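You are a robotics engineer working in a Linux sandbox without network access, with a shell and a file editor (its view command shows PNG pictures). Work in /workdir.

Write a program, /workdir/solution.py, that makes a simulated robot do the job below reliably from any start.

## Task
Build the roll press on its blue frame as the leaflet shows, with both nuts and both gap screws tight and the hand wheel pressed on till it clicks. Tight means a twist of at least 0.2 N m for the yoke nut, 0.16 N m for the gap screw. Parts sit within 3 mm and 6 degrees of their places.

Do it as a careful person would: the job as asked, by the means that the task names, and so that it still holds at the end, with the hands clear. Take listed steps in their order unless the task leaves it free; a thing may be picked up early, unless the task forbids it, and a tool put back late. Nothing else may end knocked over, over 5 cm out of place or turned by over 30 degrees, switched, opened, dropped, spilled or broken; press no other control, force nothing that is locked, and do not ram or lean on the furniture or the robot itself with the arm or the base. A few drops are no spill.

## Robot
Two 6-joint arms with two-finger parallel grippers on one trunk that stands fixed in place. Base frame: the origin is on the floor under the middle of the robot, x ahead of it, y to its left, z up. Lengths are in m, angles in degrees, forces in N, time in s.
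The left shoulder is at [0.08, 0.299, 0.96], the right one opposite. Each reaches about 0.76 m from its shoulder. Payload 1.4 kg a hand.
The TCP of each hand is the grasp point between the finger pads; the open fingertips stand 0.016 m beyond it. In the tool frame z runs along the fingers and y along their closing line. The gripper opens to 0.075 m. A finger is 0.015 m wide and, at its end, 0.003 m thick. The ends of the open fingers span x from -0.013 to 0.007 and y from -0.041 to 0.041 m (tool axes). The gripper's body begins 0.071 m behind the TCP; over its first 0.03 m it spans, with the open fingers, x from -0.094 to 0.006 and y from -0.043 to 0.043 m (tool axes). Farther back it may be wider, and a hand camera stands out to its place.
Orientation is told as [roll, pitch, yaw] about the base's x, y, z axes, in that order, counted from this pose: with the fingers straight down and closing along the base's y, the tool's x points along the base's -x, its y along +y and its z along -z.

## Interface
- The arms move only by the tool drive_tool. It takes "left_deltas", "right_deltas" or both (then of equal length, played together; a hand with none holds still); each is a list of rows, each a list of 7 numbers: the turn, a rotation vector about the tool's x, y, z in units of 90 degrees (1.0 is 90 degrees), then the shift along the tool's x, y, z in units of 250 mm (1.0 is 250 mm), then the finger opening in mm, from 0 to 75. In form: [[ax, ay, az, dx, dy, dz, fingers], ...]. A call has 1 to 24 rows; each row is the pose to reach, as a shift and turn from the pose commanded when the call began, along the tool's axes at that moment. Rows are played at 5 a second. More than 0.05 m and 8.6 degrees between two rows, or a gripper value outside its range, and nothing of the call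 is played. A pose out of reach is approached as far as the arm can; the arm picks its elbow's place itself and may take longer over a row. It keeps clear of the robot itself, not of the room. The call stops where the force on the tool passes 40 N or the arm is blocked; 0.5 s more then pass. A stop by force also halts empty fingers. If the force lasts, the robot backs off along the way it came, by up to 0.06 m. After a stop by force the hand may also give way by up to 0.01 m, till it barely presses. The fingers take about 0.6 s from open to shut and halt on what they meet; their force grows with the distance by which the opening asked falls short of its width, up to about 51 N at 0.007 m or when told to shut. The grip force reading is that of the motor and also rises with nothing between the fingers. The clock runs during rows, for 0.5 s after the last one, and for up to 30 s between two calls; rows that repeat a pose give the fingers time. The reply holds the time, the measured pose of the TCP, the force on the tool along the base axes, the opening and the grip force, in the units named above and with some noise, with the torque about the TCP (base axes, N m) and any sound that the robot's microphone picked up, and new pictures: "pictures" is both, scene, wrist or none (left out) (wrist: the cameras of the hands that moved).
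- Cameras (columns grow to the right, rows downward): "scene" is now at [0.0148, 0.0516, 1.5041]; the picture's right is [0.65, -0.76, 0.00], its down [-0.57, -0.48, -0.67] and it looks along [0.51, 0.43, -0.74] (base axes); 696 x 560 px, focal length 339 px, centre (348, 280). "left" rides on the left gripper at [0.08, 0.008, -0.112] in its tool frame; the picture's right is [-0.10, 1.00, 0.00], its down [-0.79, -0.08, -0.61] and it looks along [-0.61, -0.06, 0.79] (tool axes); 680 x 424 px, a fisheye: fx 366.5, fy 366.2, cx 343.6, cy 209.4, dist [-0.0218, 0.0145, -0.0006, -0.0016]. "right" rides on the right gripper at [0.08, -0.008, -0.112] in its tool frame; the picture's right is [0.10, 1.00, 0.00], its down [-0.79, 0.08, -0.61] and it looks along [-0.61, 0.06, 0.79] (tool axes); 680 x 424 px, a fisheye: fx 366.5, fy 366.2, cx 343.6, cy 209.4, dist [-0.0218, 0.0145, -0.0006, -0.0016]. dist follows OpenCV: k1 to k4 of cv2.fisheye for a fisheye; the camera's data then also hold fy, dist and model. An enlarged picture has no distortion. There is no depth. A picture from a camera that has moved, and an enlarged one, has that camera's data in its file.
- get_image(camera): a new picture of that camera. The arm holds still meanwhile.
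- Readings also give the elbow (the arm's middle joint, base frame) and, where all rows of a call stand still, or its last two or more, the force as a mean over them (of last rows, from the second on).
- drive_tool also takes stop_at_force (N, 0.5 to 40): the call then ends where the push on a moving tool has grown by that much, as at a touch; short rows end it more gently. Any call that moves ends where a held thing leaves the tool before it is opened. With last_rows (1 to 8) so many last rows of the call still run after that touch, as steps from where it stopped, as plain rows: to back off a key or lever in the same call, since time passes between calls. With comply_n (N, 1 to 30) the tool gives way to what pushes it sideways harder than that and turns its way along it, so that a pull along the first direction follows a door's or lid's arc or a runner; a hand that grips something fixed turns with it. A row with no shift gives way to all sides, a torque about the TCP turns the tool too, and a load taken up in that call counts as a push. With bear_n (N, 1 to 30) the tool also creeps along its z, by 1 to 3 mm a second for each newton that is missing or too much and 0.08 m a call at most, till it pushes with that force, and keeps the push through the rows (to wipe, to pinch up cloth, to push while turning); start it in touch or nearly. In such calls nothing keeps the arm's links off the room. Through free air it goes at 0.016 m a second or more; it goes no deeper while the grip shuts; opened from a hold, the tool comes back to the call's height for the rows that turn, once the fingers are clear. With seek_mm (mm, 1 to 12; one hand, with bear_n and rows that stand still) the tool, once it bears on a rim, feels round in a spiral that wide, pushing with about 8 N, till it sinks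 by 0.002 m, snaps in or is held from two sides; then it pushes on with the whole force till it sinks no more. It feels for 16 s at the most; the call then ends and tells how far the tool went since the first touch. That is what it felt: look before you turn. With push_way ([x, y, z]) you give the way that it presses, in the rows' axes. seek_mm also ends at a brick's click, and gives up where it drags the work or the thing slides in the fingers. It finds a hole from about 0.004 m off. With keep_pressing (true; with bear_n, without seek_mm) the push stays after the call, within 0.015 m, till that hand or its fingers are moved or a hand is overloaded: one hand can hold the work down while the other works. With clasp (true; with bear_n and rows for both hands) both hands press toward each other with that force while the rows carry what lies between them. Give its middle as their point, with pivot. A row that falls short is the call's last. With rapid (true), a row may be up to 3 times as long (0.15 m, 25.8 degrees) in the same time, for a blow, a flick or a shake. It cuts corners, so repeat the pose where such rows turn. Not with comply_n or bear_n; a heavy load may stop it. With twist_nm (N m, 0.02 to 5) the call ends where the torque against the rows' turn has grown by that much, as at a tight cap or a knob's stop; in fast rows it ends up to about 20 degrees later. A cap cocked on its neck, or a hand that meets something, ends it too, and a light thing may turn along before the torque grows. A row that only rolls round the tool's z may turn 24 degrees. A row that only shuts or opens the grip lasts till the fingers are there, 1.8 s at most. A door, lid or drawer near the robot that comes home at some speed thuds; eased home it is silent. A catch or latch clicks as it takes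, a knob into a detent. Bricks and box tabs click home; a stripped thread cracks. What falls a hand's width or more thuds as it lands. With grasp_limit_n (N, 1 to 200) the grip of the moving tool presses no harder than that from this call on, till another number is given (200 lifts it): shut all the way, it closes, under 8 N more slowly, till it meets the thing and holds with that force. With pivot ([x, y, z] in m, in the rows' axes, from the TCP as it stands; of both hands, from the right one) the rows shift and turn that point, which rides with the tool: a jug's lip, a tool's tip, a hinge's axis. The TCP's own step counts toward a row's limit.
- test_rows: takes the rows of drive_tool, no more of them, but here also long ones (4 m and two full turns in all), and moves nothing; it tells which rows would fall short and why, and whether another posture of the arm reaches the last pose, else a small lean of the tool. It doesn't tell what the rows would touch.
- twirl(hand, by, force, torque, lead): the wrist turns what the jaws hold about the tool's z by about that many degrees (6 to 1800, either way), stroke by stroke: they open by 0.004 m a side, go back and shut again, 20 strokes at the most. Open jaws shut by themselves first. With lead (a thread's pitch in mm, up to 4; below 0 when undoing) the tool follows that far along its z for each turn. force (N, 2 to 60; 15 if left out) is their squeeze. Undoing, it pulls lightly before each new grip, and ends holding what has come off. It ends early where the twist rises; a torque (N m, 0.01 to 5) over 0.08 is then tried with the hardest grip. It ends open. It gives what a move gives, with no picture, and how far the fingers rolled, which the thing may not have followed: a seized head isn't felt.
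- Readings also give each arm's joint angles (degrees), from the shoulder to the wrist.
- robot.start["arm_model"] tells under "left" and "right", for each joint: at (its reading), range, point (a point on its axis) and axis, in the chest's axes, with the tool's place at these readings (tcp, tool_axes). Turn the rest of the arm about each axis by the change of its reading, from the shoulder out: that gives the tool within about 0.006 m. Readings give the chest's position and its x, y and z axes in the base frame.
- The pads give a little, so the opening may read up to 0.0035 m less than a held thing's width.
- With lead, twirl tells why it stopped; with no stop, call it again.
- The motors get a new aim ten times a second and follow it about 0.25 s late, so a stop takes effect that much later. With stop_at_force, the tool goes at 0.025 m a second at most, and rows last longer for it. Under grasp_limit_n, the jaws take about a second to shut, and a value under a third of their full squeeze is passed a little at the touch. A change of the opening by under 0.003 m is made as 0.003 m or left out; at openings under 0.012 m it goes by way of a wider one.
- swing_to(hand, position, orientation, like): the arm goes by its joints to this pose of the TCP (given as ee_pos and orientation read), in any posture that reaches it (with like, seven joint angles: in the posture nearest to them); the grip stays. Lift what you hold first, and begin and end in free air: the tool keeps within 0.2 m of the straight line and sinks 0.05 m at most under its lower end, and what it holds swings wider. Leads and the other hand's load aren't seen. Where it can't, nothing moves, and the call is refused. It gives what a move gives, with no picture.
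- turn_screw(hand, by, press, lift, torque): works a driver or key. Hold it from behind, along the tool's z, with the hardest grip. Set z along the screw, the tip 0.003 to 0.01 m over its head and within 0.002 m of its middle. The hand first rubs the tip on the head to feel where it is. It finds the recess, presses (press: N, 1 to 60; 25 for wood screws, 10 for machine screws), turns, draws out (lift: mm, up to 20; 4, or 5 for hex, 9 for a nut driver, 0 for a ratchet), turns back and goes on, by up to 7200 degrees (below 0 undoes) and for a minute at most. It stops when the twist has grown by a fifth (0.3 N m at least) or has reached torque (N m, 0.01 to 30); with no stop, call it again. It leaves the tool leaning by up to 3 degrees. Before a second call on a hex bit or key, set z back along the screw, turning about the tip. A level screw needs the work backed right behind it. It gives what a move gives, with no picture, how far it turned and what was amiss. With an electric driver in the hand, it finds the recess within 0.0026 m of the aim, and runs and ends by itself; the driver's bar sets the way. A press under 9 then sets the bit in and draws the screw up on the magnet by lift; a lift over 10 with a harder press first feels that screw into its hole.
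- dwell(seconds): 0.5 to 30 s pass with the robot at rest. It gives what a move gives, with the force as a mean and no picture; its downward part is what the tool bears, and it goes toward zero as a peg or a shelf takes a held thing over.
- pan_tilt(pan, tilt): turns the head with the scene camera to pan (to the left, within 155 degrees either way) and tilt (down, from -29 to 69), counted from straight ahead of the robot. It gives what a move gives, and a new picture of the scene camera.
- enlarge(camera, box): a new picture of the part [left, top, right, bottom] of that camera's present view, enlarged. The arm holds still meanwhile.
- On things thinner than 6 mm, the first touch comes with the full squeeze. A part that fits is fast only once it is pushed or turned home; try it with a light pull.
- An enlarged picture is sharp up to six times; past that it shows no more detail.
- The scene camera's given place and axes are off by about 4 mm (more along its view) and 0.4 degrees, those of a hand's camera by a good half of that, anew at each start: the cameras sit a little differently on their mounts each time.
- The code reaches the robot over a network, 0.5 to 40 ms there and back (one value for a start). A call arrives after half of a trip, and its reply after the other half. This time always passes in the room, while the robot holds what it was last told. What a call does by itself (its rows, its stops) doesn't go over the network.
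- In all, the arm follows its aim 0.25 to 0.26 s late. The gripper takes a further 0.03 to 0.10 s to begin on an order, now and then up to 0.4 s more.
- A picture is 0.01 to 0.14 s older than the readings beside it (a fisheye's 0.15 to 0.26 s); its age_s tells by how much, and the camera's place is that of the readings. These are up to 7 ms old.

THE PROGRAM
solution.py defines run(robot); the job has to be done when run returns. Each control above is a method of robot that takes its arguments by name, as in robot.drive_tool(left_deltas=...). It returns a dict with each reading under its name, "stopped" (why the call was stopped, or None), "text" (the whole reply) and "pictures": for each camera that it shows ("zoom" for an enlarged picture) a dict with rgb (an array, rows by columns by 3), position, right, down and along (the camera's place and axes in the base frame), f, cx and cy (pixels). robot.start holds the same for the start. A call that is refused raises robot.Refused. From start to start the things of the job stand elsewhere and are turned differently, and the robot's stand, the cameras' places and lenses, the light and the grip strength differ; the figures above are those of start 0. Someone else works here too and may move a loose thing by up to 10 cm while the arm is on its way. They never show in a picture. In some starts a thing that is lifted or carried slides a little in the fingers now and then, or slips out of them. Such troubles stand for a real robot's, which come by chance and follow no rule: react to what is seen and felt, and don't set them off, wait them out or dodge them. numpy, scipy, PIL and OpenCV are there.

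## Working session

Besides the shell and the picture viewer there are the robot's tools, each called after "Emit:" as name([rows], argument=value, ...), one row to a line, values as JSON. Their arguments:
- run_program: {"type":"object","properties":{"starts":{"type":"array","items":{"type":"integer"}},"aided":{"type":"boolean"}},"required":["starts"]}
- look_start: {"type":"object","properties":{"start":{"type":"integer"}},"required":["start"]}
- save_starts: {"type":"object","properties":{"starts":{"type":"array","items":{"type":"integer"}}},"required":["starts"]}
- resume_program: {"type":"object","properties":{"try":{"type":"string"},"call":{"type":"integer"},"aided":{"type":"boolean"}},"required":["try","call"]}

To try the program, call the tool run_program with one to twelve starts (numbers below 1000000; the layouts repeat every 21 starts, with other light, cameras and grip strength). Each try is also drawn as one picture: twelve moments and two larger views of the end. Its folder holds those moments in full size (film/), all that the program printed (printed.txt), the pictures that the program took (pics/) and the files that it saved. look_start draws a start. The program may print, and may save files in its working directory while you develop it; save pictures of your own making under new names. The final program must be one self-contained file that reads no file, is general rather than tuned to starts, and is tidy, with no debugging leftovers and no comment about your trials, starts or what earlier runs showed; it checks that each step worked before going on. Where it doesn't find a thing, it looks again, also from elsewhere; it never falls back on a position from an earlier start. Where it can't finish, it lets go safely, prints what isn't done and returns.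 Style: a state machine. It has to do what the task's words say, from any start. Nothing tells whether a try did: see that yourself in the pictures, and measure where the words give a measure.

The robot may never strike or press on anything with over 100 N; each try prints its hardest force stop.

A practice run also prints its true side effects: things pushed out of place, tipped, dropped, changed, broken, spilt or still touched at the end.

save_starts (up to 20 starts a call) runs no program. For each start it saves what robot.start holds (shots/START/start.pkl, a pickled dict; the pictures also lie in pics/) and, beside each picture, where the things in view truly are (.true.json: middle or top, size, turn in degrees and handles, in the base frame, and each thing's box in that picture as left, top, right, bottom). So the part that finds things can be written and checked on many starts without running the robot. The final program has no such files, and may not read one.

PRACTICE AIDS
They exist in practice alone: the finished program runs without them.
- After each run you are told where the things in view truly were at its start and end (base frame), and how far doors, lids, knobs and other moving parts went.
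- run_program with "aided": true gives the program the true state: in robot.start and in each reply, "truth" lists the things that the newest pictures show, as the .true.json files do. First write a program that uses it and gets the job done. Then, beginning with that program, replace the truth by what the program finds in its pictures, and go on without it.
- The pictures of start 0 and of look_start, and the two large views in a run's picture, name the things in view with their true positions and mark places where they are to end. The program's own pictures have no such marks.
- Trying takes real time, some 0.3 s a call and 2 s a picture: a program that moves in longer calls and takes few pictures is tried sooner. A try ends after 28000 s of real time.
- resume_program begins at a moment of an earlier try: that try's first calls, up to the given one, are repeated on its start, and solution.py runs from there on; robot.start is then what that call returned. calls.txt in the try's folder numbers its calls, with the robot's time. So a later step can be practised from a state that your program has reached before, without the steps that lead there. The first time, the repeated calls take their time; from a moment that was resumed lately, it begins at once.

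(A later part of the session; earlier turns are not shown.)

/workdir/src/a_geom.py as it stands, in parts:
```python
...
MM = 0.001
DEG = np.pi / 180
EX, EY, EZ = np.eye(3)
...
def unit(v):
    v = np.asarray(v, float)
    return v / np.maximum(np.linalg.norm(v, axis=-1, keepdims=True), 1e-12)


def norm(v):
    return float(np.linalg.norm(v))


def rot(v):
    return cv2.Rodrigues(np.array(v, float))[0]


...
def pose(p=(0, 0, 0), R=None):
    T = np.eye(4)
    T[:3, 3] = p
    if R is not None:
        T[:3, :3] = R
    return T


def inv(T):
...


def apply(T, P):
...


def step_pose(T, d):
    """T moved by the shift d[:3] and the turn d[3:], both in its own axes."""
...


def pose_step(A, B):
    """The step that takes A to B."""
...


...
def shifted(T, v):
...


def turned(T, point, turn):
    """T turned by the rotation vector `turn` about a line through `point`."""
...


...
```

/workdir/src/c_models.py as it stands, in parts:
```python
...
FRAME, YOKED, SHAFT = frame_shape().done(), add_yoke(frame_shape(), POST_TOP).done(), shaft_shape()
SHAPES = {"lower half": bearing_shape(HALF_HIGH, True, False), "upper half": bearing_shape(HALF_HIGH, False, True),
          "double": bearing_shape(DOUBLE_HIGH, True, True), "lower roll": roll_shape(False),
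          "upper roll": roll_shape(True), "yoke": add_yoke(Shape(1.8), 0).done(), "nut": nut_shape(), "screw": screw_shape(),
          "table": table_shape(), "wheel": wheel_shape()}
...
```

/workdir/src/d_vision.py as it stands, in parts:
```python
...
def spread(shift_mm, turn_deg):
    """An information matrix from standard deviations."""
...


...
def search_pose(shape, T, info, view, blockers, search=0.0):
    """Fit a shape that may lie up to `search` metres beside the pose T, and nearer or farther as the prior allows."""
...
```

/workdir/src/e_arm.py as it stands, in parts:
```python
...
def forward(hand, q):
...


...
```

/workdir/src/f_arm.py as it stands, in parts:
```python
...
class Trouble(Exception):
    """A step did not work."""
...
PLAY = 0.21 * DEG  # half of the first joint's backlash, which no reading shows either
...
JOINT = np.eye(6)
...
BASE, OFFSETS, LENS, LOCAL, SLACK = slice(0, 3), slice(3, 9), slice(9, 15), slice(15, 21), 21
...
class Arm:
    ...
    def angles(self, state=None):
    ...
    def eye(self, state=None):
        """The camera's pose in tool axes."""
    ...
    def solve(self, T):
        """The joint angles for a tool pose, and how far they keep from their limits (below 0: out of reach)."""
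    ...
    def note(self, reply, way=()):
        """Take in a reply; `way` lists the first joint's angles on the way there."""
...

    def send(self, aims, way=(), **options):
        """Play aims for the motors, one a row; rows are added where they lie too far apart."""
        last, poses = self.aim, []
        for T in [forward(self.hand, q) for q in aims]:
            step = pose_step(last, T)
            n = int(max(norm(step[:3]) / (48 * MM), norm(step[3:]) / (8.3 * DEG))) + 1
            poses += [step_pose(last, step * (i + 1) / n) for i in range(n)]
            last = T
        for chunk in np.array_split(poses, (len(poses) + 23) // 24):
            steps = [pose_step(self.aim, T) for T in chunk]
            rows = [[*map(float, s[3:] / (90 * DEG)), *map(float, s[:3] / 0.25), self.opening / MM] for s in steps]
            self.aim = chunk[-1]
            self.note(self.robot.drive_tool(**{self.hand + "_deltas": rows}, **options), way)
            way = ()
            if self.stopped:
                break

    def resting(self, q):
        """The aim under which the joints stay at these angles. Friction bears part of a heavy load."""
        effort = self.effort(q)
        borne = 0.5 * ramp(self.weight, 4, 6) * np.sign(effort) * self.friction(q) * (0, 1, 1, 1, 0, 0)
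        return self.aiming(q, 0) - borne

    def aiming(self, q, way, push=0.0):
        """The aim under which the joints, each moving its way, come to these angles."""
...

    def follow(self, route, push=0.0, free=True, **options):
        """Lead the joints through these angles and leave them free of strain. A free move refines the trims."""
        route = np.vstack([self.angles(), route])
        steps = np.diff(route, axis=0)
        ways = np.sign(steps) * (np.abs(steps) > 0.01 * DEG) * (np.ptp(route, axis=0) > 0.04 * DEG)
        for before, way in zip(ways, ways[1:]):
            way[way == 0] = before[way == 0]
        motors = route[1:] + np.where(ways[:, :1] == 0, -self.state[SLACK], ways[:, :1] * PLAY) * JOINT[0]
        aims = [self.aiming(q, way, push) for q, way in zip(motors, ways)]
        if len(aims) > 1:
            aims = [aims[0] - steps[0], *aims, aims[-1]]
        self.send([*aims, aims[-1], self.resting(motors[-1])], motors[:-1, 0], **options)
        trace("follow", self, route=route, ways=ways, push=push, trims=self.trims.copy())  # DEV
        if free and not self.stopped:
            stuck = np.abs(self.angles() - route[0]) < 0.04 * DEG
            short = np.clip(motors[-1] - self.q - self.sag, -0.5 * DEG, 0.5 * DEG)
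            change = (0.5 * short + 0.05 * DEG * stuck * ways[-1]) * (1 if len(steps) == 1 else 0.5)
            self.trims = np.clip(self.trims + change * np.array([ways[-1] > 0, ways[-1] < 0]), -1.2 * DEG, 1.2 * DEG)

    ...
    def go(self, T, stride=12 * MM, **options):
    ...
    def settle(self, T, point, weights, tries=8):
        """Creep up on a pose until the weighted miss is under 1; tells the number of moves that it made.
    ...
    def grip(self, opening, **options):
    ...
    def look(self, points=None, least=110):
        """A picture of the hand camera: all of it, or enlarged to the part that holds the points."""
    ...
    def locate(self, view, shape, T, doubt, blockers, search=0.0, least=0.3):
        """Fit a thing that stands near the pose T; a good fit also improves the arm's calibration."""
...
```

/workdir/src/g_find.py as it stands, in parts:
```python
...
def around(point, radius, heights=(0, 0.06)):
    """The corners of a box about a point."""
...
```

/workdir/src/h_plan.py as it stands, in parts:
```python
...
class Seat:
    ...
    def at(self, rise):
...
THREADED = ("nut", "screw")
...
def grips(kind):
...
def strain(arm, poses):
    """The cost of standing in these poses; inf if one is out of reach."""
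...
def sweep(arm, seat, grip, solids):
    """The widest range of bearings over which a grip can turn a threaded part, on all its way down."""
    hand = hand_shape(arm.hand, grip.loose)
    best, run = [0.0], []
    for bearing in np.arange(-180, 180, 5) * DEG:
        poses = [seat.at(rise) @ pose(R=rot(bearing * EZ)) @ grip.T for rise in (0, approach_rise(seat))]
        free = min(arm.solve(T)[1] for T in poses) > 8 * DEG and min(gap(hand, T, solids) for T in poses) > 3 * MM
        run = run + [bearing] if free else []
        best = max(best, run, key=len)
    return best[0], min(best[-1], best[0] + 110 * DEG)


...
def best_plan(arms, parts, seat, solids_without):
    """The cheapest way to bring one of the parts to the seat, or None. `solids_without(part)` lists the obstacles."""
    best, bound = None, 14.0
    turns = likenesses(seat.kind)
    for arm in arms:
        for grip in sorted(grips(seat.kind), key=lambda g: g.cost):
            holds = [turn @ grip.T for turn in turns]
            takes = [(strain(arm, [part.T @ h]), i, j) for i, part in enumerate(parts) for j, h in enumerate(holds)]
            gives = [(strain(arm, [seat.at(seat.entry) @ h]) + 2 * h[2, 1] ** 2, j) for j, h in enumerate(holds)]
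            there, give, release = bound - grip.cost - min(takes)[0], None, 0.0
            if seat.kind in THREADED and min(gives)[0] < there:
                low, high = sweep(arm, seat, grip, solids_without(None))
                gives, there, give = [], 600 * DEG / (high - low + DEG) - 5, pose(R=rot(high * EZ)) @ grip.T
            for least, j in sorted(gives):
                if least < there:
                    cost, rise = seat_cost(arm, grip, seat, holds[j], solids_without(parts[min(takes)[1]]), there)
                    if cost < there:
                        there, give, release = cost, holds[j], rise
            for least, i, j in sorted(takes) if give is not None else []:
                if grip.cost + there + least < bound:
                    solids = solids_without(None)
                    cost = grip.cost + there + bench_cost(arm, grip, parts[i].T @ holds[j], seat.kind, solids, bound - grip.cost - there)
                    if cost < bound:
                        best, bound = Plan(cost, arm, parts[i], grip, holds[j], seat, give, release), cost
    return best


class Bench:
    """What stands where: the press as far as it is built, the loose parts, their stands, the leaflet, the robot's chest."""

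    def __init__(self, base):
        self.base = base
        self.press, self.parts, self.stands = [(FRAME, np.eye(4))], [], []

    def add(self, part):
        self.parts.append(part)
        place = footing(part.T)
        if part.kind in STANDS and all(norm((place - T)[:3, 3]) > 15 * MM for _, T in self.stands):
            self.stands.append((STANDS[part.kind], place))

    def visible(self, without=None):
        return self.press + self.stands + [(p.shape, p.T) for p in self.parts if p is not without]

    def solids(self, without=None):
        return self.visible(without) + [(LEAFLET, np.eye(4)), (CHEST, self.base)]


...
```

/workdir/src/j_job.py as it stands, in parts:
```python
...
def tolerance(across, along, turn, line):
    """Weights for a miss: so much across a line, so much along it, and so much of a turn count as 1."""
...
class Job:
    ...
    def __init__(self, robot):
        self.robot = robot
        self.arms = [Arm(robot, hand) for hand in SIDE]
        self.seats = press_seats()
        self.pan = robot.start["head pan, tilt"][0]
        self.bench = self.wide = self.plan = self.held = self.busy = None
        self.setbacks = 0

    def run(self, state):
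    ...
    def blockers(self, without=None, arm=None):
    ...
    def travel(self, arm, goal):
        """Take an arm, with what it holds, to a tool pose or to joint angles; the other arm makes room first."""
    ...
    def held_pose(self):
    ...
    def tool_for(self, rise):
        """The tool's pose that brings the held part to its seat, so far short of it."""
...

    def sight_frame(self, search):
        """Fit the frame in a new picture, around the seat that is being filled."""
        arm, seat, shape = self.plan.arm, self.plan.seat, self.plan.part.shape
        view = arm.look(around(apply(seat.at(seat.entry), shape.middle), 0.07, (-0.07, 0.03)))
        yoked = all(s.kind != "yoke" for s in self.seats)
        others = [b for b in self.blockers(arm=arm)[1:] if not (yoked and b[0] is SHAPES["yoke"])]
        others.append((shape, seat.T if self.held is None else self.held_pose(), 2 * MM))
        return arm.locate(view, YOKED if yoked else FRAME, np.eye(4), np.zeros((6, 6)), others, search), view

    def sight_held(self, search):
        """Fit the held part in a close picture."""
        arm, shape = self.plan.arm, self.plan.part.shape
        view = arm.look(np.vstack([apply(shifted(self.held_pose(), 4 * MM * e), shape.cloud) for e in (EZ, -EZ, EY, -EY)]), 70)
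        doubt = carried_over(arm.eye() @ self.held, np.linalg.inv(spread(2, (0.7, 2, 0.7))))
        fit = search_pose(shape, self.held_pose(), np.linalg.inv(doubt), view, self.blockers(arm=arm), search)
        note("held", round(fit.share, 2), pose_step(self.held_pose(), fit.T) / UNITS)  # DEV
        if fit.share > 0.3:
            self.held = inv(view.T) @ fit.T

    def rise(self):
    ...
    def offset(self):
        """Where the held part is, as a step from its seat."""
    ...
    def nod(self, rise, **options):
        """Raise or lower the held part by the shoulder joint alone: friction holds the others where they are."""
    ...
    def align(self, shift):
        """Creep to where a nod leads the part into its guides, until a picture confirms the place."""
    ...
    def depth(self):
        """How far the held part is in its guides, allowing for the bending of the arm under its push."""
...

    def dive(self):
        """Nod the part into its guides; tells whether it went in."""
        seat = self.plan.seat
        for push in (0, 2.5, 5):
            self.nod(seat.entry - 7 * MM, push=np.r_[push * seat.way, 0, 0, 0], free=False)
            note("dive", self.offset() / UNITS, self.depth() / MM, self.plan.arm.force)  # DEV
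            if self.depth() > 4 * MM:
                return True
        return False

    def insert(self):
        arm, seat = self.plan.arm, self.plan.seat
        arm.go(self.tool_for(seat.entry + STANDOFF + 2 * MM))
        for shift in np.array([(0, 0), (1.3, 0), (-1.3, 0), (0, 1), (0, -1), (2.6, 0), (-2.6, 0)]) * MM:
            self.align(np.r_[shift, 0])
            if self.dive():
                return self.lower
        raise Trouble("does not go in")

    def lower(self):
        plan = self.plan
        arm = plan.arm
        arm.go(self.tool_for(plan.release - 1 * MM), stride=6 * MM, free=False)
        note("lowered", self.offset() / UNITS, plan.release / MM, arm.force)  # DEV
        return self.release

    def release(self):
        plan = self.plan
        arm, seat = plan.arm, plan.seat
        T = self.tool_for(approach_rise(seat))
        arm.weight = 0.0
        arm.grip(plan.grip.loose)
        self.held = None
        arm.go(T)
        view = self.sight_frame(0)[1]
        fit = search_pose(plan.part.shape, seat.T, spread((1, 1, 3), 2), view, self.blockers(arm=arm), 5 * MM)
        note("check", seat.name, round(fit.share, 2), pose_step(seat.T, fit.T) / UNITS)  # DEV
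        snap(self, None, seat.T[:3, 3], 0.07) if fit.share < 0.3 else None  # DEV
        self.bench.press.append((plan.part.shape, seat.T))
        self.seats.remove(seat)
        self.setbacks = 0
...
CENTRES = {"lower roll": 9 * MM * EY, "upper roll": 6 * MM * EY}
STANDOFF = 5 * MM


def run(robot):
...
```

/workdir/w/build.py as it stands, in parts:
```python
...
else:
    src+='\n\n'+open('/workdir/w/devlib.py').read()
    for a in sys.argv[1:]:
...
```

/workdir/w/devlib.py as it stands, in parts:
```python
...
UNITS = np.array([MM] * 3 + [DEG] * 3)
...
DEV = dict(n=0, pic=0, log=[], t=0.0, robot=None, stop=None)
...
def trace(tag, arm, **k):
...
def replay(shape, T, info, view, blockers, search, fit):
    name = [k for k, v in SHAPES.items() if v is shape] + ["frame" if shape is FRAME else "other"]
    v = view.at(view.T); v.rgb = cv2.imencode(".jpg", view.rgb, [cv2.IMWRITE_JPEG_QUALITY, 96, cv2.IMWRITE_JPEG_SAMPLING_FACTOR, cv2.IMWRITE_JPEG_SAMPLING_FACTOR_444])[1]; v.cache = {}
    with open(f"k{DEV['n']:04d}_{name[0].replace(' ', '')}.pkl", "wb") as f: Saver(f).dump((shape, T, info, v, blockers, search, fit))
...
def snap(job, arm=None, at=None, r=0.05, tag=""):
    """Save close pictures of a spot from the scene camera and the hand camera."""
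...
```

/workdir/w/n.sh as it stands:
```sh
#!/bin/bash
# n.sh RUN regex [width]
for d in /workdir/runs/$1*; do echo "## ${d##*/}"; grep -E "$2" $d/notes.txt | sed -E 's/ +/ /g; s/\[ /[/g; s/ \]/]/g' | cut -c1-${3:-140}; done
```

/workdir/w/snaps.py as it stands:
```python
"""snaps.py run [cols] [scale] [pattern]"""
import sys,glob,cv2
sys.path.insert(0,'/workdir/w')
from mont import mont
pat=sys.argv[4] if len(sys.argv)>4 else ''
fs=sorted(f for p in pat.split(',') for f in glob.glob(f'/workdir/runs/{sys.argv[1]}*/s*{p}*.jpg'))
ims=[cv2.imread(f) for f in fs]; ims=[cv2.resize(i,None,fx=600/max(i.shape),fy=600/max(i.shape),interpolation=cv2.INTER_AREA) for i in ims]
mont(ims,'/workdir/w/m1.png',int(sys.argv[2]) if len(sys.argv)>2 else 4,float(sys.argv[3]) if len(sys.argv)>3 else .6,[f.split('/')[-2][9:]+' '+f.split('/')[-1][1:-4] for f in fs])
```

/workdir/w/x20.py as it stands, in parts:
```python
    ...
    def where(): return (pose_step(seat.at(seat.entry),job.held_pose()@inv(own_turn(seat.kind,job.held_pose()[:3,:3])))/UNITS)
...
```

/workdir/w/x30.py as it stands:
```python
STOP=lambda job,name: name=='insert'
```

```bash
cd /workdir; w/n.sh 029 . 140; python3 w/snaps.py 029 5 .45
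```

```text
## 029_start12
[544 926s] settled 1 0.66 [-0.14 0.08 0.56 -0. -0.43 -0.48]
[546 928s] 1.5 lag [-0.41 0.72 -0.35 -0.04 0.19 -0.99] F [3.8 1.11 0.4] Tq [-0.14 0.17 0.33] w 22.2
[548 929s] 3.0 lag [-0.54 0.71 -0.42 0. 0.22 -1.8] F [1.6 0. 0.3] Tq [0.04 -0.09 0.41] w 22.2
[549 930s] 4.5 lag [-0.39 0.66 -0.4 -0.04 0.23 -1.63] F [3.8 0.91 0.5] Tq [-0.11 0.14 0.48] w 22.2
[550 931s] 6.0 lag [-0.45 0.7 -0.46 -0.06 0.22 -1.84] F [2.59 2.01 0.7] Tq [-0.03 0.01 0.49] w 22.2
[551 932s] 7.5 lag [-0.26 0.43 -0.68 -0.07 0.21 -1.76] F [2.2 0.01 1.3] Tq [0.04 0.02 0.51] w 22.2
[552 933s] 9.0 lag [-0.27 0.41 -0.73 0.05 0.16 -2.2] F [2.9 0.71 1.5] Tq [0.05 0.05 0.56] w 22.2
[553 934s] 10.5 lag [-0.17 0.27 -0.71 0.01 0.31 -1.93] F [2.4 0.71 0.] Tq [0.07 0.09 0.58] w 22.2
[555 935s] 12.0 lag [-0.32 0.09 -0.81 0.16 0.18 -1.64] F [3.2 -0.39 0.5] Tq [-0. 0.06 0.52] w 22.2
[556 936s] 13.5 lag [-0.61 0.11 -0.82 0.24 0.13 -1.96] F [3.3 1.11 1.] Tq [-0.08 0.08 0.48] w 22.2
[557 937s] 15.0 lag [-0.69 -0.08 -0.73 -0.13 0.46 -1.43] F [3.2 0.91 0.1] Tq [-0.04 0.11 0.38] w 22.2
[558 938s] 16.5 lag [-0.92 -0.13 -0.74 -0.05 0.44 -1.36] F [2.6 1.21 0.] Tq [-0.05 0.12 0.39] w 22.2
[559 939s] 18.0 lag [-0.96 -0.34 -0.9 -0.05 0.4 -1.18] F [4.99 3.01 -1.9] Tq [-0.14 0.22 0.41] w 22.2
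[560 940s] 19.5 lag [-1.04 -0.48 -0.92 -0.09 0.42 -1.35] F [6.49 4.12 -3.4] Tq [-0.14 0.25 0.42] w 22.2
[562 941s] 21.0 lag [-1.4 -1.02 0.48 0.13 0.19 -1.11] F [-3.19 -2.11 0.1] Tq [0.02 -0.08 0.29] w 22.2
[563 942s] 22.5 lag [-1.48 -1.07 0.49 0.15 0.23 -1.45] F [-1.09 -1.9 -0.4] Tq [0.05 0.03 0.37] w 22.2
[564 942s] 24.0 lag [-1.67 -1.19 0.53 0.2 0.27 -1.3] F [-1.7 -1.6 -0.] Tq [0.01 -0.01 0.34] w 21.8
[565 943s] 25.5 lag [-2.05 -1.15 0.36 0.25 0.26 -1.46] F [-2.49 -2.31 0.5] Tq [0.06 -0.05 0.33] w 22.2
[566 944s] 27.0 lag [-1.74 -1.07 0.33 0.22 0.22 -1.24] F [-1.5 -1.5 -0.2] Tq [0.07 -0.03 0.42] w 21.8
[567 945s] 28.5 lag [-1.73 -0.96 0.36 0.31 0.06 -1.49] F [-3.19 -3.41 0.5] Tq [0.06 -0.06 0.43] w 21.8
[569 946s] 30.0 lag [-1.84 -0.92 0.33 0.29 0.04 -1.74] F [-1.99 -2.41 1.5] Tq [-0.03 -0.07 0.49] w 21.8
[570 947s] 31.5 lag [-1.61 -1.01 0.49 0.35 0.04 -1.97] F [-0.29 -1.9 -0.1] Tq [0.07 -0.04 0.49] w 21.8
[571 948s] 33.0 lag [-1.76 -0.97 0.55 0.33 0.02 -2.11] F [-1.29 -3.9 0.1] Tq [0.04 -0.04 0.59] w 21.8
[572 949s] 34.5 lag [-1.72 -1.05 0.53 0.18 0.23 -1.85] F [0.7 -0.2 0.7] Tq [-0.1 0.07 0.45] w 21.8
[573 950s] 36.0 lag [-2.02 -1.03 0.53 0.3 0.07 -1.94] F [-2.29 -3.41 0.9] Tq [0.08 -0.02 0.45] w 21.8
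[574 951s] 37.5 lag [-2.46 -1.24 0.41 0.25 0.28 -1.51] F [-2.69 -3.51 1.1] Tq [0.13 -0.09 0.49] w 21.8
```

View /workdir/w/m1.png

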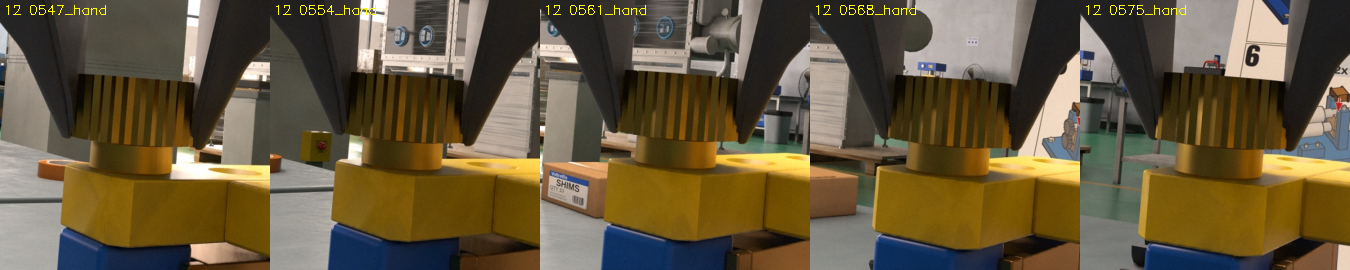

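```bash
cd /workdir
python3 - <<'E'
p='src/f_arm.py'; s=open(p).read()
a=s.index('    def send(self'); b=s.index('    def resting(self')
s=s[:a]+'''    def send(self, aims, way=(), openings=None, **options):
        """Play aims for the motors, one a row; rows are added where they lie too far apart."""
        longest = np.array([48 * MM, 8.3 * DEG]) * (3 if options.get("rapid") else 1)
        last, rows = self.aim, []
        for q, opening in zip(aims, openings or [self.opening] * len(aims)):
            step = pose_step(last, forward(self.hand, q))
            n = int(max(np.linalg.norm(step.reshape(2, 3), axis=1) / longest)) + 1
            rows += [(step_pose(last, step * (i + 1) / n), opening) for i in range(n)]
            last = rows[-1][0]
        for chunk in np.array_split(range(len(rows)), (len(rows) + 23) // 24):
            steps = [(pose_step(self.aim, rows[i][0]), rows[i][1]) for i in chunk]
            deltas = [np.r_[step[3:] / (90 * DEG), step[:3] / 0.25, opening / MM].tolist() for step, opening in steps]
            self.aim, self.opening = rows[chunk[-1]]
            self.note(self.robot.drive_tool(**{self.hand + "_deltas": deltas}, **options), way)
            way = ()
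            if self.stopped:
                break

'''+s[b:]
a=s.index('    def follow(self'); b=s.index('        trace("follow"')
s=s[:a]+'''    def leading(self, route, push=0.0):
        """For the steps of a route: which way each joint goes, the motors' angles, and the aims that bring them there."""
        steps = np.diff(route, axis=0)
        ways = np.sign(steps) * (np.abs(steps) > 0.01 * DEG) * (np.ptp(route, axis=0) > 0.04 * DEG)
        for before, way in zip(ways, ways[1:]):
            way[way == 0] = before[way == 0]
        motors = route[1:] + np.where(ways[:, :1] == 0, -self.state[SLACK], ways[:, :1] * PLAY) * JOINT[0]
        return ways, motors, [self.aiming(q, way, push) for q, way in zip(motors, ways)]

    def follow(self, route, push=0.0, free=True, **options):
        """Lead the joints through these angles and leave them free of strain. A free move refines the trims."""
        route = np.vstack([self.angles(), route])
        ways, motors, aims = self.leading(route, push)
        if len(aims) > 1:
            aims = [aims[0] - route[1] + route[0], *aims, aims[-1]]
        self.send([*aims, aims[-1], self.resting(motors[-1])], motors[:-1, 0], **options)
'''+s[b:]
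s=s.replace("(1 if len(steps) == 1 else 0.5)","(1 if len(ways) == 1 else 0.5)")
open(p,'w').write(s)

p='src/h_plan.py'; s=open(p).read()
s=s.replace("min(best[-1], best[0] + 110 * DEG)","best[-1]")
s=s.replace("600 * DEG / (high - low + DEG) - 5,","max(0, 400 * DEG / (high - low + DEG) - 5),")
s=s.replace('''class Bench:''','''class Winding:
    """How an arm turns a threaded part: with this grip, in strokes from the bearing `high` to `low`."""

    def __init__(self, arm, seat, grip, low, high):
        self.arm, self.seat, self.grip, self.low, self.high = arm, seat, grip, low, high
        self.bias = np.zeros(3)  # by how much the hand must aim off to take the part in the middle

    def tool(self, bearing, rise):
        return self.seat.at(rise) @ pose(R=rot(bearing * EZ)) @ pose(self.bias) @ self.grip.T

    def arc(self, first, last, rise, stride):
        """The joint angles from one bearing to another, with a gentle start and end."""
        pace = np.r_[0, 0.5, np.ones(max(1, int(abs(last - first) / stride))), 0.5]
        return np.array([self.arm.solve(self.tool(first + (last - first) * s, rise))[0] for s in np.cumsum(pace) / pace.sum()])


def best_winding(arms, seat, solids):
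    """The arm and grip with the longest stroke; of equal ones, the most upright."""
    choices = [Winding(arm, seat, grip, *sweep(arm, seat, grip, solids)) for grip in grips(seat.kind)[4::2] for arm in arms]
    best = max(choices, key=lambda w: min(w.high - w.low, 130 * DEG) - 5 * DEG * w.grip.cost)
    spare = max(0, best.high - best.low - 130 * DEG) / 2
    return Winding(best.arm, seat, best.grip, best.low + spare, best.high - spare)


class Bench:''')
open(p,'w').write(s)

p='src/j_job.py'; s=open(p).read()
a=s.index('    def dive(self)'); b=s.index('    def lower(self)')
s=s[:a]+'''    def dive(self):
        """Nod the part into its guides; tells whether it went in."""
        seat = self.plan.seat
        if seat.kind in THREADED:
            self.nod(seat.entry - 7 * MM, push=np.r_[2.5 * seat.way, 0, 0, 0], free=False)
            self.sight_frame(3 * MM)
            note("dive", self.offset() / UNITS, (seat.entry - self.rise()) / MM, self.plan.arm.force)  # DEV
            snap(self, self.plan.arm, r=0.03)  # DEV
            return self.rise() < seat.entry - 1.3 * MM
        for push in (0, 2.5, 5):
            self.nod(seat.entry - 7 * MM, push=np.r_[push * seat.way, 0, 0, 0], free=False)
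            note("dive", self.offset() / UNITS, self.depth() / MM, self.plan.arm.force)  # DEV
            if self.depth() > 4 * MM:
                return True
        return False

    def insert(self):
        arm, seat = self.plan.arm, self.plan.seat
        arm.go(self.tool_for(seat.entry + STANDOFF + 2 * MM))
        across = unit(arm.tool()[:3, 1] * (1, 1, 0))
        for far, aside in np.array([(0, 0), (1.5, 0), (-1.5, 0), (0, 1), (0, -1), (3, 0), (-3, 0)]) * MM:
            self.align(far * np.cross(across, EZ) + aside * across)
            if self.dive():
                return self.start_thread if seat.kind in THREADED else self.lower
        raise Trouble("does not go in")

    # ---- turning nuts and screws

    def start_thread(self):
        """The first stroke, made with the grip that brought the part."""
        plan = self.plan
        arm, seat, T = plan.arm, plan.seat, plan.arm.tool()
        low, high = sweep(arm, seat, plan.grip, self.bench.solids())
        turns = np.linspace(0, low - high, 2 + int((high - low) / (7 * DEG)))[1:]
        self.height = self.rise()
        arm.follow([arm.solve(turned(T, seat.T[:3, 3], turn * EZ))[0] for turn in turns], np.r_[3 * seat.way, 0, 0, 0], False)
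        arm.weight, self.held = 0.0, None
        arm.grip(plan.grip.wide)
        arm.go(shifted(arm.tool(), 25 * MM * EZ))
        return self.reach_knob

    def sight_knob(self):
        """Measure how far the nut or screw still has to go."""
        arm, seat = self.winding.arm, self.winding.seat
        shape, T = SHAPES[seat.kind], seat.at(self.height)
        self.sight_press(arm, seat, T, 4 * MM)
        view = arm.look(around(T[:3, 3], 0.02, (-0.005, shape.high[2] + 0.005)), 70)
        fit = search_pose(shape, T, spread((0.7, 0.7, 2), (0.3, 0.3, 10)), view, self.blockers(arm=arm), 3 * MM)
        note("knob", round(fit.share, 2), pose_step(seat.T, fit.T) / UNITS)  # DEV
        if fit.share > 0.3:
            self.height = max(0.0, fit.T[2, 3] - seat.T[2, 3])
        return fit.share > 0.3

    def reach_knob(self):
        seat = self.seats[0]
        w = self.winding = best_winding(self.arms, seat, self.bench.solids())
        note("winding", w.arm.hand, w.grip.T[:3, 2], w.low / DEG, w.high / DEG)  # DEV
        w.arm.opening = w.grip.wide
        self.travel(w.arm, w.tool(w.low, self.height + 25 * MM))
        self.sight_knob()
        w.arm.go(w.tool(w.low, self.height))
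        return self.wind

    def twist(self):
        """The torque with which the hand turns the part."""
        arm = self.winding.arm
        return (arm.torque + np.cross((arm.tool() - self.winding.seat.T)[:3, 3], arm.force))[2]

    def wind(self):
        """Quick strokes with a light grip, which slides once the part is down."""
        w = self.winding
        arm = w.arm
        for _ in range(6):
            back, forth = (arm.leading(w.arc(*ends, self.height, 15 * DEG))[2] for ends in ((w.low, w.high), (w.high, w.low)))
            rest = arm.resting(arm.angles())
            aims = [rest, *back, back[-1], arm.resting(arm.solve(w.tool(w.high, self.height))[0]), *forth]
            openings = [w.grip.width + 10 * MM] * (len(back) + 2) + [w.grip.width - 4.5 * MM] * (len(forth) + 1)
            arm.send(aims, openings=openings, rapid=True)
            self.height = max(0.0, self.height - PITCH * (w.high - w.low) / (2 * np.pi))
            T = w.seat.at(self.height) @ pose(R=rot(w.low * EZ))
            miss = apply(inv(T), apply(T @ w.grip.T @ inv(arm.tool()), (T @ w.grip.T)[:3, 3])) - w.grip.T[:3, 3]
            note("stroke", miss / MM, w.bias / MM, arm.force, round(self.twist(), 2), arm.width / MM)  # DEV
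            w.bias = np.clip(w.bias + 0.5 * miss * (1, 0, 1), -8 * MM, 8 * MM)
            if self.twist() > 0.15 and self.height < 2 * MM:
                break
        self.sight_knob()
        return self.tighten if self.twist() > 0.15 and self.height < 1.5 * MM else self.wind

    def tighten(self):
        """Small steps with the hardest grip, until the twist is well past the one asked for."""
        w = self.winding
        arm, seat = w.arm, w.seat
        w.bias = np.zeros(3)
        bearing = (w.low + w.high) / 2 + 20 * DEG
        arm.grip(w.grip.width + 10 * MM)
        arm.follow(w.arc(w.low, bearing, self.height, 8 * DEG)[1:])
        self.sight_knob()
        T = w.tool(bearing, self.height)
        arm.settle(T, T[:3, 3], tolerance(1.5 * MM, 1 * MM, 2 * DEG, EZ), 4)
        arm.grip(0)
        route = np.array([arm.solve(turned(arm.tool(), seat.T[:3, 3], -turn * DEG * EZ))[0] for turn in range(0, 42, 2)])
        twists = [0.0]
        for aim in arm.leading(route)[2]:
            arm.send([aim] * 2)
            twists.append(self.twist())
            if min(twists[-2:]) > TIGHT[seat.kind] + 0.17:
                break
        note("twists", np.array(twists))  # DEV
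        arm.send([arm.resting(arm.angles())] * 2)
        arm.grip(w.grip.width + 10 * MM)
        self.sight_knob()
        snap(self, arm, seat.T[:3, 3] + 0.02 * EZ, r=0.05)  # DEV
        arm.go(shifted(arm.tool(), 25 * MM * EZ))
        self.bench.press.append((SHAPES[seat.kind], seat.T))
        self.seats.remove(seat)
        return self.choose

'''+s[b:]
a=s.index('    def sight_frame(self'); b=s.index('    def sight_held(self')
s=s[:a]+'''    def sight_press(self, arm, seat, part, search):
        """Fit the frame in a new picture, around the seat that is being filled; `part` is the pose of what fills it."""
        shape = SHAPES[seat.kind]
        view = arm.look(around(apply(seat.at(seat.entry), shape.middle), 0.07, (-0.07, 0.03)))
        yoked = all(s.kind != "yoke" for s in self.seats)
        others = [b for b in self.blockers(arm=arm)[1:] if not (yoked and b[0] is SHAPES["yoke"])] + [(shape, part, 2 * MM)]
        return arm.locate(view, YOKED if yoked else FRAME, np.eye(4), np.zeros((6, 6)), others, search), view

    def sight_frame(self, search):
        seat = self.plan.seat
        return self.sight_press(self.plan.arm, seat, seat.T if self.held is None else self.held_pose(), search)

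'''+s[b:]
s=s.replace("STANDOFF = 5 * MM","STANDOFF = 5 * MM\nPITCH = 1.25 * MM\nTIGHT = {\"nut\": 0.2, \"screw\": 0.16}")
s=s.replace("self.plan = self.held = self.busy = None","self.plan = self.held = self.busy = self.winding = self.height = None")
open(p,'w').write(s)
E
cat > w/x34.py <<'E'
STOP=lambda job,name: name=='choose' and job.seats[0].name=='left screw'
def EXPERIMENT(job):
    arm=job.plan.arm; arm.go(shifted(arm.tool(),25*MM*EZ),grasp_limit_n=200); job.height=0.; job.held=None
    job.run(job.reach_knob)
E
python3 w/build.py x=w/x34.py resume=028:542
```

```text
/workdir/runs/028_start12/c0542_insert.ck
```

Emit:
resume_program(try="028_start12", call=542)

```text
start 12: the program ran to its end; ended at 1159 s after 116 calls; force stops 0; side effects: none; picture: runs/030_start12/film.png
truly, at the start (base frame, m): 
truly, at the end (base frame, m): lower roll middle [0.59, 0.015, 0.789], turned 180.0 degrees; long-ended upper roll middle [0.59, 0.005, 0.824], turned 0.0 degrees; press yoke middle [0.59, 0.01, 0.852], turned -91.0 degrees; half bearing middle [0.59, -0.056, 0.781], turned -90.0 degrees; double bearing middle [0.59, -0.056, 0.807], turned -90.0 degrees; half bearing middle [0.59, 0.076, 0.833], turned -90.0 degrees; feed table middle [0.638, -0.191, 0.758], turned -127.0 degrees; half bearing middle [0.59, 0.076, 0.781], turned -90.0 degrees; double bearing middle [0.59, 0.076, 0.807], turned -90.0 degrees; half bearing middle [0.59, -0.056, 0.833], turned -90.0 degrees; yoke nut middle [0.616, -0.056, 0.867], turned 1.0 degrees; gap screw middle [0.565, -0.292, 0.77], turned -96.0 degrees; yoke nut middle [0.564, 0.076, 0.867], turned -42.0 degrees; gap screw middle [0.559, -0.352, 0.77], turned -96.0 degrees; hand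 wheel middle [0.458, -0.196, 0.776], turned 15.0 degrees; wheel holder middle [0.463, -0.203, 0.75], turned -74.0 degrees
```

```bash
cd /workdir; w/n.sh 030 . 130 | grep -v settled | head -90
```

```text
## 030_start12
[543 924s] == reach_knob left nut
[543 924s] winding left [0.77 0. -0.64] -85.0 40.0
[548 942s] locate 0.72 [1.38 1.84 1.35 -0.25 0. 0.16] chi 3.4
[549 942s] knob 0.64 [-0.3 0.08 -0.42 -0.02 -0. 0.]
[550 944s] == wind left nut
[551 949s] stroke [-6.92 -1.14 -0.43] [0. 0. 0.] [-2.69 -3.21 1.4] 0.42 22.6
[553 949s] knob 0.51 [0.65 0.02 -1.65 0. 0.1 0.]
[553 949s] == tighten left nut
[556 955s] locate 0.72 [1.03 -0.51 0.55 0.02 0.04 0.11] chi 1.0
[557 955s] knob 0.77 [-0.52 0.03 -0.5 0.05 -0.06 0.]
[562 960s] twists [0. 0.37 0.36 0.4 0.43]
[565 962s] locate 0.69 [0.68 -0.1 0.48 -0.01 0.01 0.08] chi 1.3
[566 962s] knob 0.66 [-0.3 -0.57 -0.5 -0.04 -0.08 -0.]
[569 965s] == choose right nut
[569 965s] plan right nut right 3.6 [-0. 0.01 0.02] [0.32 0.69 -0.64] 0.0
[569 965s] == pick right nut
[574 980s] locate 0.68 [-0.86 -1.72 -2.64 0.12 0.16 -0.04] chi 4.0
[574 980s] part nut 0.68 [-0.22 -1.03 -0.14 0. 0.06 -0.]
[577 984s] locate 0.63 [-0.77 2.7 -1.11 0. 0.15 0.04] chi 3.0
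[577 984s] part nut 0.63 [-0.58 1.82 -0.14 0. 0.12 -0.]
[580 987s] width 22.2 23.2
[581 990s] == carry right nut
[583 998s] weight [-1.7 -0.9 -0.4]
[584 998s] locate 0.65 [1.06 -0.4 -0.99 0.11 0.21 0.08] chi 3.3
[585 998s] held 0.66 [0.24 -1.12 -0.11 -0.13 -0.04 -0.]
[586 999s] == insert right nut
[588 1000s] locate 0.62 [-0.34 0.47 -0.38 0.03 0.05 0.08] chi 1.0
[595 1008s] locate 0.63 [-0.11 0.41 0.11 0.04 0.04 0.05] chi 0.5
[597 1010s] locate 0.54 [-0.3 0.04 -0.26 0.01 0.04 0.03] chi 1.5
[597 1010s] dive [-0.78 -0.5 7.4 -0.24 0.91 0.] 2.496 [-2.5 -1.51 3.]
[598 1010s] == start_thread right nut
[601 1017s] == reach_knob right nut
[601 1017s] winding right [0.87 0. -0.5] -30.0 75.0
[603 1019s] locate 0.58 [0.46 -0.36 0.91 0.11 -0.04 -0.08] chi 0.7
[604 1019s] knob 0.77 [-0.05 -0.86 6.3 0.04 0.09 0.]
[605 1022s] == wind right nut
[606 1026s] stroke [-0.13 1.15 3.9] [0. 0. 0.] [-2.19 -3.01 -0.7] 0.07 22.2
[607 1031s] stroke [-0.67 -0.84 0.73] [-0.06 0. 1.95] [-0.29 -3.5 -1.1] 0.0 22.2
[608 1036s] stroke [-1.09 0. -1.7] [-0.4 0. 2.32] [-0.69 -2.6 0.8] 0.06 22.2
[609 1040s] stroke [-1.46 0.05 -1.08] [-0.94 0. 1.47] [-1.79 -2.11 -0.3] 0.1 22.2
[610 1045s] stroke [-1.06 -0.6 -1.46] [-1.68 0. 0.92] [-0.69 -3.2 0.6] 0.06 22.2
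[611 1050s] stroke [-0.11 1.81 2.11] [-2.21 0. 0.19] [-1.19 -2.7 0.9] 0.05 22.2
[613 1050s] knob 0.44 [-0.05 -0.19 1.15 -0. 0.01 -0.]
[613 1050s] == wind right nut
[614 1055s] stroke [-0.86 -1.88 -0.56] [-2.26 0. 1.25] [0.11 -2.9 -0.5] 0.08 22.6
[615 1060s] stroke [-0.61 0.27 1.95] [-2.69 0. 0.97] [-0.89 -2.6 -0.3] 0.05 22.6
[616 1065s] stroke [-0.64 0.42 -2.68] [-3. 0. 1.94] [-0.49 -2. 0.2] 0.07 22.2
[617 1070s] stroke [-0.47 -1.12 -0.21] [-3.32 0. 0.61] [0.01 -3.6 0.1] 0.07 22.2
[618 1075s] stroke [-0.36 0.88 0.56] [-3.55 0. 0.5] [-1.19 -3.6 0.2] 0.11 22.6
[619 1080s] stroke [0.36 -0.16 0.97] [-3.73 0. 0.78] [0.51 -3.1 0.3] 0.05 22.2
[620 1080s] locate 0.42 [0.37 1.77 -2.46 0.02 -0.02 0.06] chi 7.8
[621 1080s] knob 0.31 [-0.02 -0.02 -2.09 -0.05 0.01 -0.]
[621 1080s] == wind right nut
[622 1085s] stroke [-0.14 1.18 -1.61] [-3.55 0. 1.27] [-1.79 -2.51 0.3] 0.09 22.2
[623 1090s] stroke [-0.72 -0.41 -2.24] [-3.62 0. 0.46] [0.11 -2.5 0.1] 0.01 22.2
[624 1095s] stroke [-0.44 1.22 -2.09] [-3.98 0. -0.66] [-1.19 -3.9 0.] 0.11 22.6
[625 1100s] stroke [0.51 1.12 -1.02] [-4.2 0. -1.7] [-0.69 -3.3 -1.1] 0.12 22.6
[626 1104s] stroke [0.39 0.15 1.81] [-3.94 0. -2.21] [0.51 -2.4 0.5] 0.07 22.2
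[627 1109s] stroke [0.51 0.3 0.55] [-3.75 0. -1.31] [-1.29 -2.8 0.1] 0.12 22.6
[628 1109s] locate 0.5 [0.17 0.34 -0.93 0.02 -0.02 0.01] chi 2.2
[629 1109s] knob 0.46 [-0.26 -0.12 2.08 -0.03 0.01 -0.]
[629 1109s] == wind right nut
[630 1114s] stroke [1.2 1.92 0.34] [-3.49 0. -1.03] [-0.39 -2.3 -0.5] 0.1 22.2
[631 1120s] stroke [-0.06 -0.44 -1.6] [-2.89 0. -0.86] [-0.89 -3.5 -0.4] 0.08 22.2
[632 1124s] stroke [0.55 -0.54 0.21] [-2.92 0. -1.66] [-0.79 -3.1 0.2] 0.1 22.2
[633 1129s] stroke [0.28 -1.06 -1.63] [-2.64 0. -1.56] [-1.19 -3.8 0.3] 0.09 22.2
[634 1134s] stroke [0.22 -0.29 0.92] [-2.5 0. -2.37] [-0.59 -4.1 -0.2] 0.1 22.2
[635 1139s] stroke [-0.38 -0.83 -0.23] [-2.4 0. -1.91] [-1.09 -4.8 -0.7] 0.23 22.2
[636 1139s] locate 0.4 [0.3 0.57 -0.73 0.04 -0.03 0.01] chi 1.7
[637 1139s] knob 0.57 [-0.28 -0.35 0.7 -0.04 0.02 0.]
[637 1139s] == tighten right nut
[640 1144s] locate 0.61 [0.08 -0.37 -1.15 0.05 -0.02 -0.09] chi 1.0
[641 1144s] knob 0.76 [-0.16 0.21 -0.12 -0.06 -0.03 -0.]
[651 1155s] twists [0. 0.36 0.36 0.37 0.44 0.5]
[654 1157s] locate 0.63 [0.44 -0.7 0.05 -0. 0.02 -0.11] chi 0.3
[655 1157s] knob 0.75 [-0.16 -0.59 -0.04 0.03 0.07 -0.]
[658 1159s] == choose left screw
```

```bash
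cd /workdir; python3 w/show.py 4 .5 0 030:0612,0613,0620,0621,0628,0629,0654,0655
```

```text
(no output)
```

View /workdir/w/m1.png

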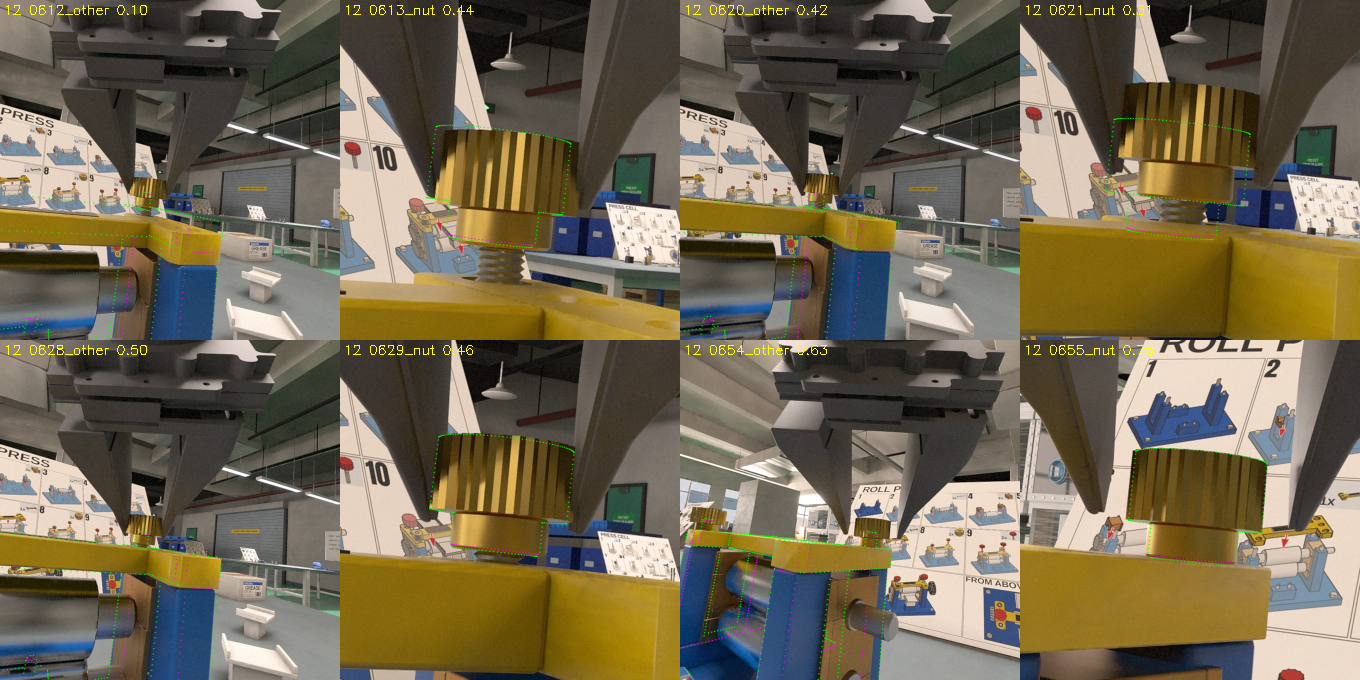

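```bash
cd /workdir; python3 - <<'E'
p='src/j_job.py'; s=open(p).read()
s=s.replace('''        self.sight_knob()
        return self.tighten if self.twist() > 0.15 and self.height < 1.5 * MM else self.wind
''','''        twist = self.twist()
        arm.send([arm.resting(arm.angles())] * 3, openings=[w.grip.width + 10 * MM] * 3)
        self.sight_knob()
        return self.tighten if twist > 0.15 and self.height < 1.5 * MM else self.wind
''')
s=s.replace('''        arm.grip(w.grip.width + 10 * MM)
        arm.follow(w.arc(w.low''','''        arm.follow(w.arc(w.low''')
open(p,'w').write(s)
p='src/h_plan.py'; s=open(p).read()
s=s.replace("- 5 * DEG * w.grip.cost","- 10 * DEG * w.grip.cost")
open(p,'w').write(s)
p='w/devlib.py'; s=open(p).read()
s=s.replace('"frame" if shape is FRAME else','"frame" if shape in (FRAME, YOKED) else')
open(p,'w').write(s)
E
echo "STOP=lambda job,name: name=='wind'" > w/x30.py; python3 w/build.py x=w/x30.py resume=030:658
```

```text
/workdir/runs/030_start12/c0658_choose.ck
```

Emit:
resume_program(try="030_start12", call=658)

```text
start 12: the program ran to its end; ended at 1213 s after 32 calls; force stops 0; side effects: none; picture: runs/031_start12/film.png
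truly, at the start (base frame, m): 
truly, at the end (base frame, m): lower roll middle [0.59, 0.015, 0.789], turned 180.0 degrees; long-ended upper roll middle [0.59, 0.005, 0.824], turned 0.0 degrees; press yoke middle [0.59, 0.01, 0.852], turned -91.0 degrees; half bearing middle [0.59, 0.076, 0.833], turned -90.0 degrees; feed table middle [0.638, -0.191, 0.758], turned -127.0 degrees; half bearing middle [0.59, -0.056, 0.833], turned -90.0 degrees; feed table middle [0.743, -0.317, 0.758], turned -66.0 degrees; yoke nut middle [0.616, -0.056, 0.867], turned 1.0 degrees; gap screw middle [0.564, -0.292, 0.77], turned -97.0 degrees; yoke nut middle [0.564, 0.076, 0.867], turned -42.0 degrees; gap screw middle [0.591, 0.076, 0.877], turned -125.0 degrees; hand wheel middle [0.458, -0.196, 0.776], turned 15.0 degrees; roll holder middle [0.489, 0.287, 0.756], turned -77.0 degrees; leaflet middle [0.904, -0.009, 0.873], turned -78.0 degrees; wheel holder middle [0.463, -0.203, 0.75], turned -74.0 degrees; screw holder middle [0.56, -0.321, 0.751], turned -97.0 degrees
```

```bash
cd /workdir; w/n.sh 031 . 130 | grep -v settled | head -60; python3 w/snaps.py 031 4 .5
```

```text
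## 031_start12
[658 0s] == choose left screw
[658 0s] plan left screw right 5.5 [-0.01 0. 0.05] [0.43 0.75 -0.5] 0.0
[658 0s] == pick left screw
[660 1164s] locate 0.89 [-2.06 0.12 -1.83 -0.02 0.15 0.27] chi 1.9
[660 1164s] part screw 0.89 [-1.72 0.05 -0.4 -0.01 0.11 0.29]
[663 1168s] locate 0.74 [-1.72 -0.73 -2.14 0.01 0.01 0.05] chi 3.7
[663 1168s] part screw 0.74 [-1.6 -0.35 -0.84 0.01 0.01 0.07]
[665 1170s] width 29.6 30.2
[666 1172s] == carry left screw
[668 1178s] weight [0.8 0. -1.2]
[669 1178s] locate 0.49 [1.55 -2.32 1.02 -0. 0.02 -0.22] chi 2.4
[670 1178s] held 0.66 [2.5 0.12 -0.22 0.36 -1.55 -0.04]
[671 1180s] == insert left screw
[673 1181s] locate 0.49 [-1.15 1.5 -0.2 -0.01 0.03 0.16] chi 1.8
[677 1185s] locate 0.47 [-0.18 0.07 -0.12 -0. 0.03 0.01] chi 0.2
[679 1187s] locate 0.43 [-0.22 0.16 -0.32 0.03 0.01 0.] chi 1.1
[679 1187s] dive [-0.77 -0.62 8.13 0.04 0.94 -0.] 7.973 [-2.59 -1.81 2.3]
[680 1187s] == start_thread left screw
[683 1194s] == reach_knob left screw
[683 1194s] winding left [0.64 0. -0.77] -55.0 20.0
[688 1211s] locate 0.68 [1.34 1.3 1.04 -0.01 -0.27 0.02] chi 2.2
[689 1211s] knob 0.85 [-0.31 1.35 8.88 -0.25 -0.14 -4.73]
[690 1214s] == wind left screw
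```

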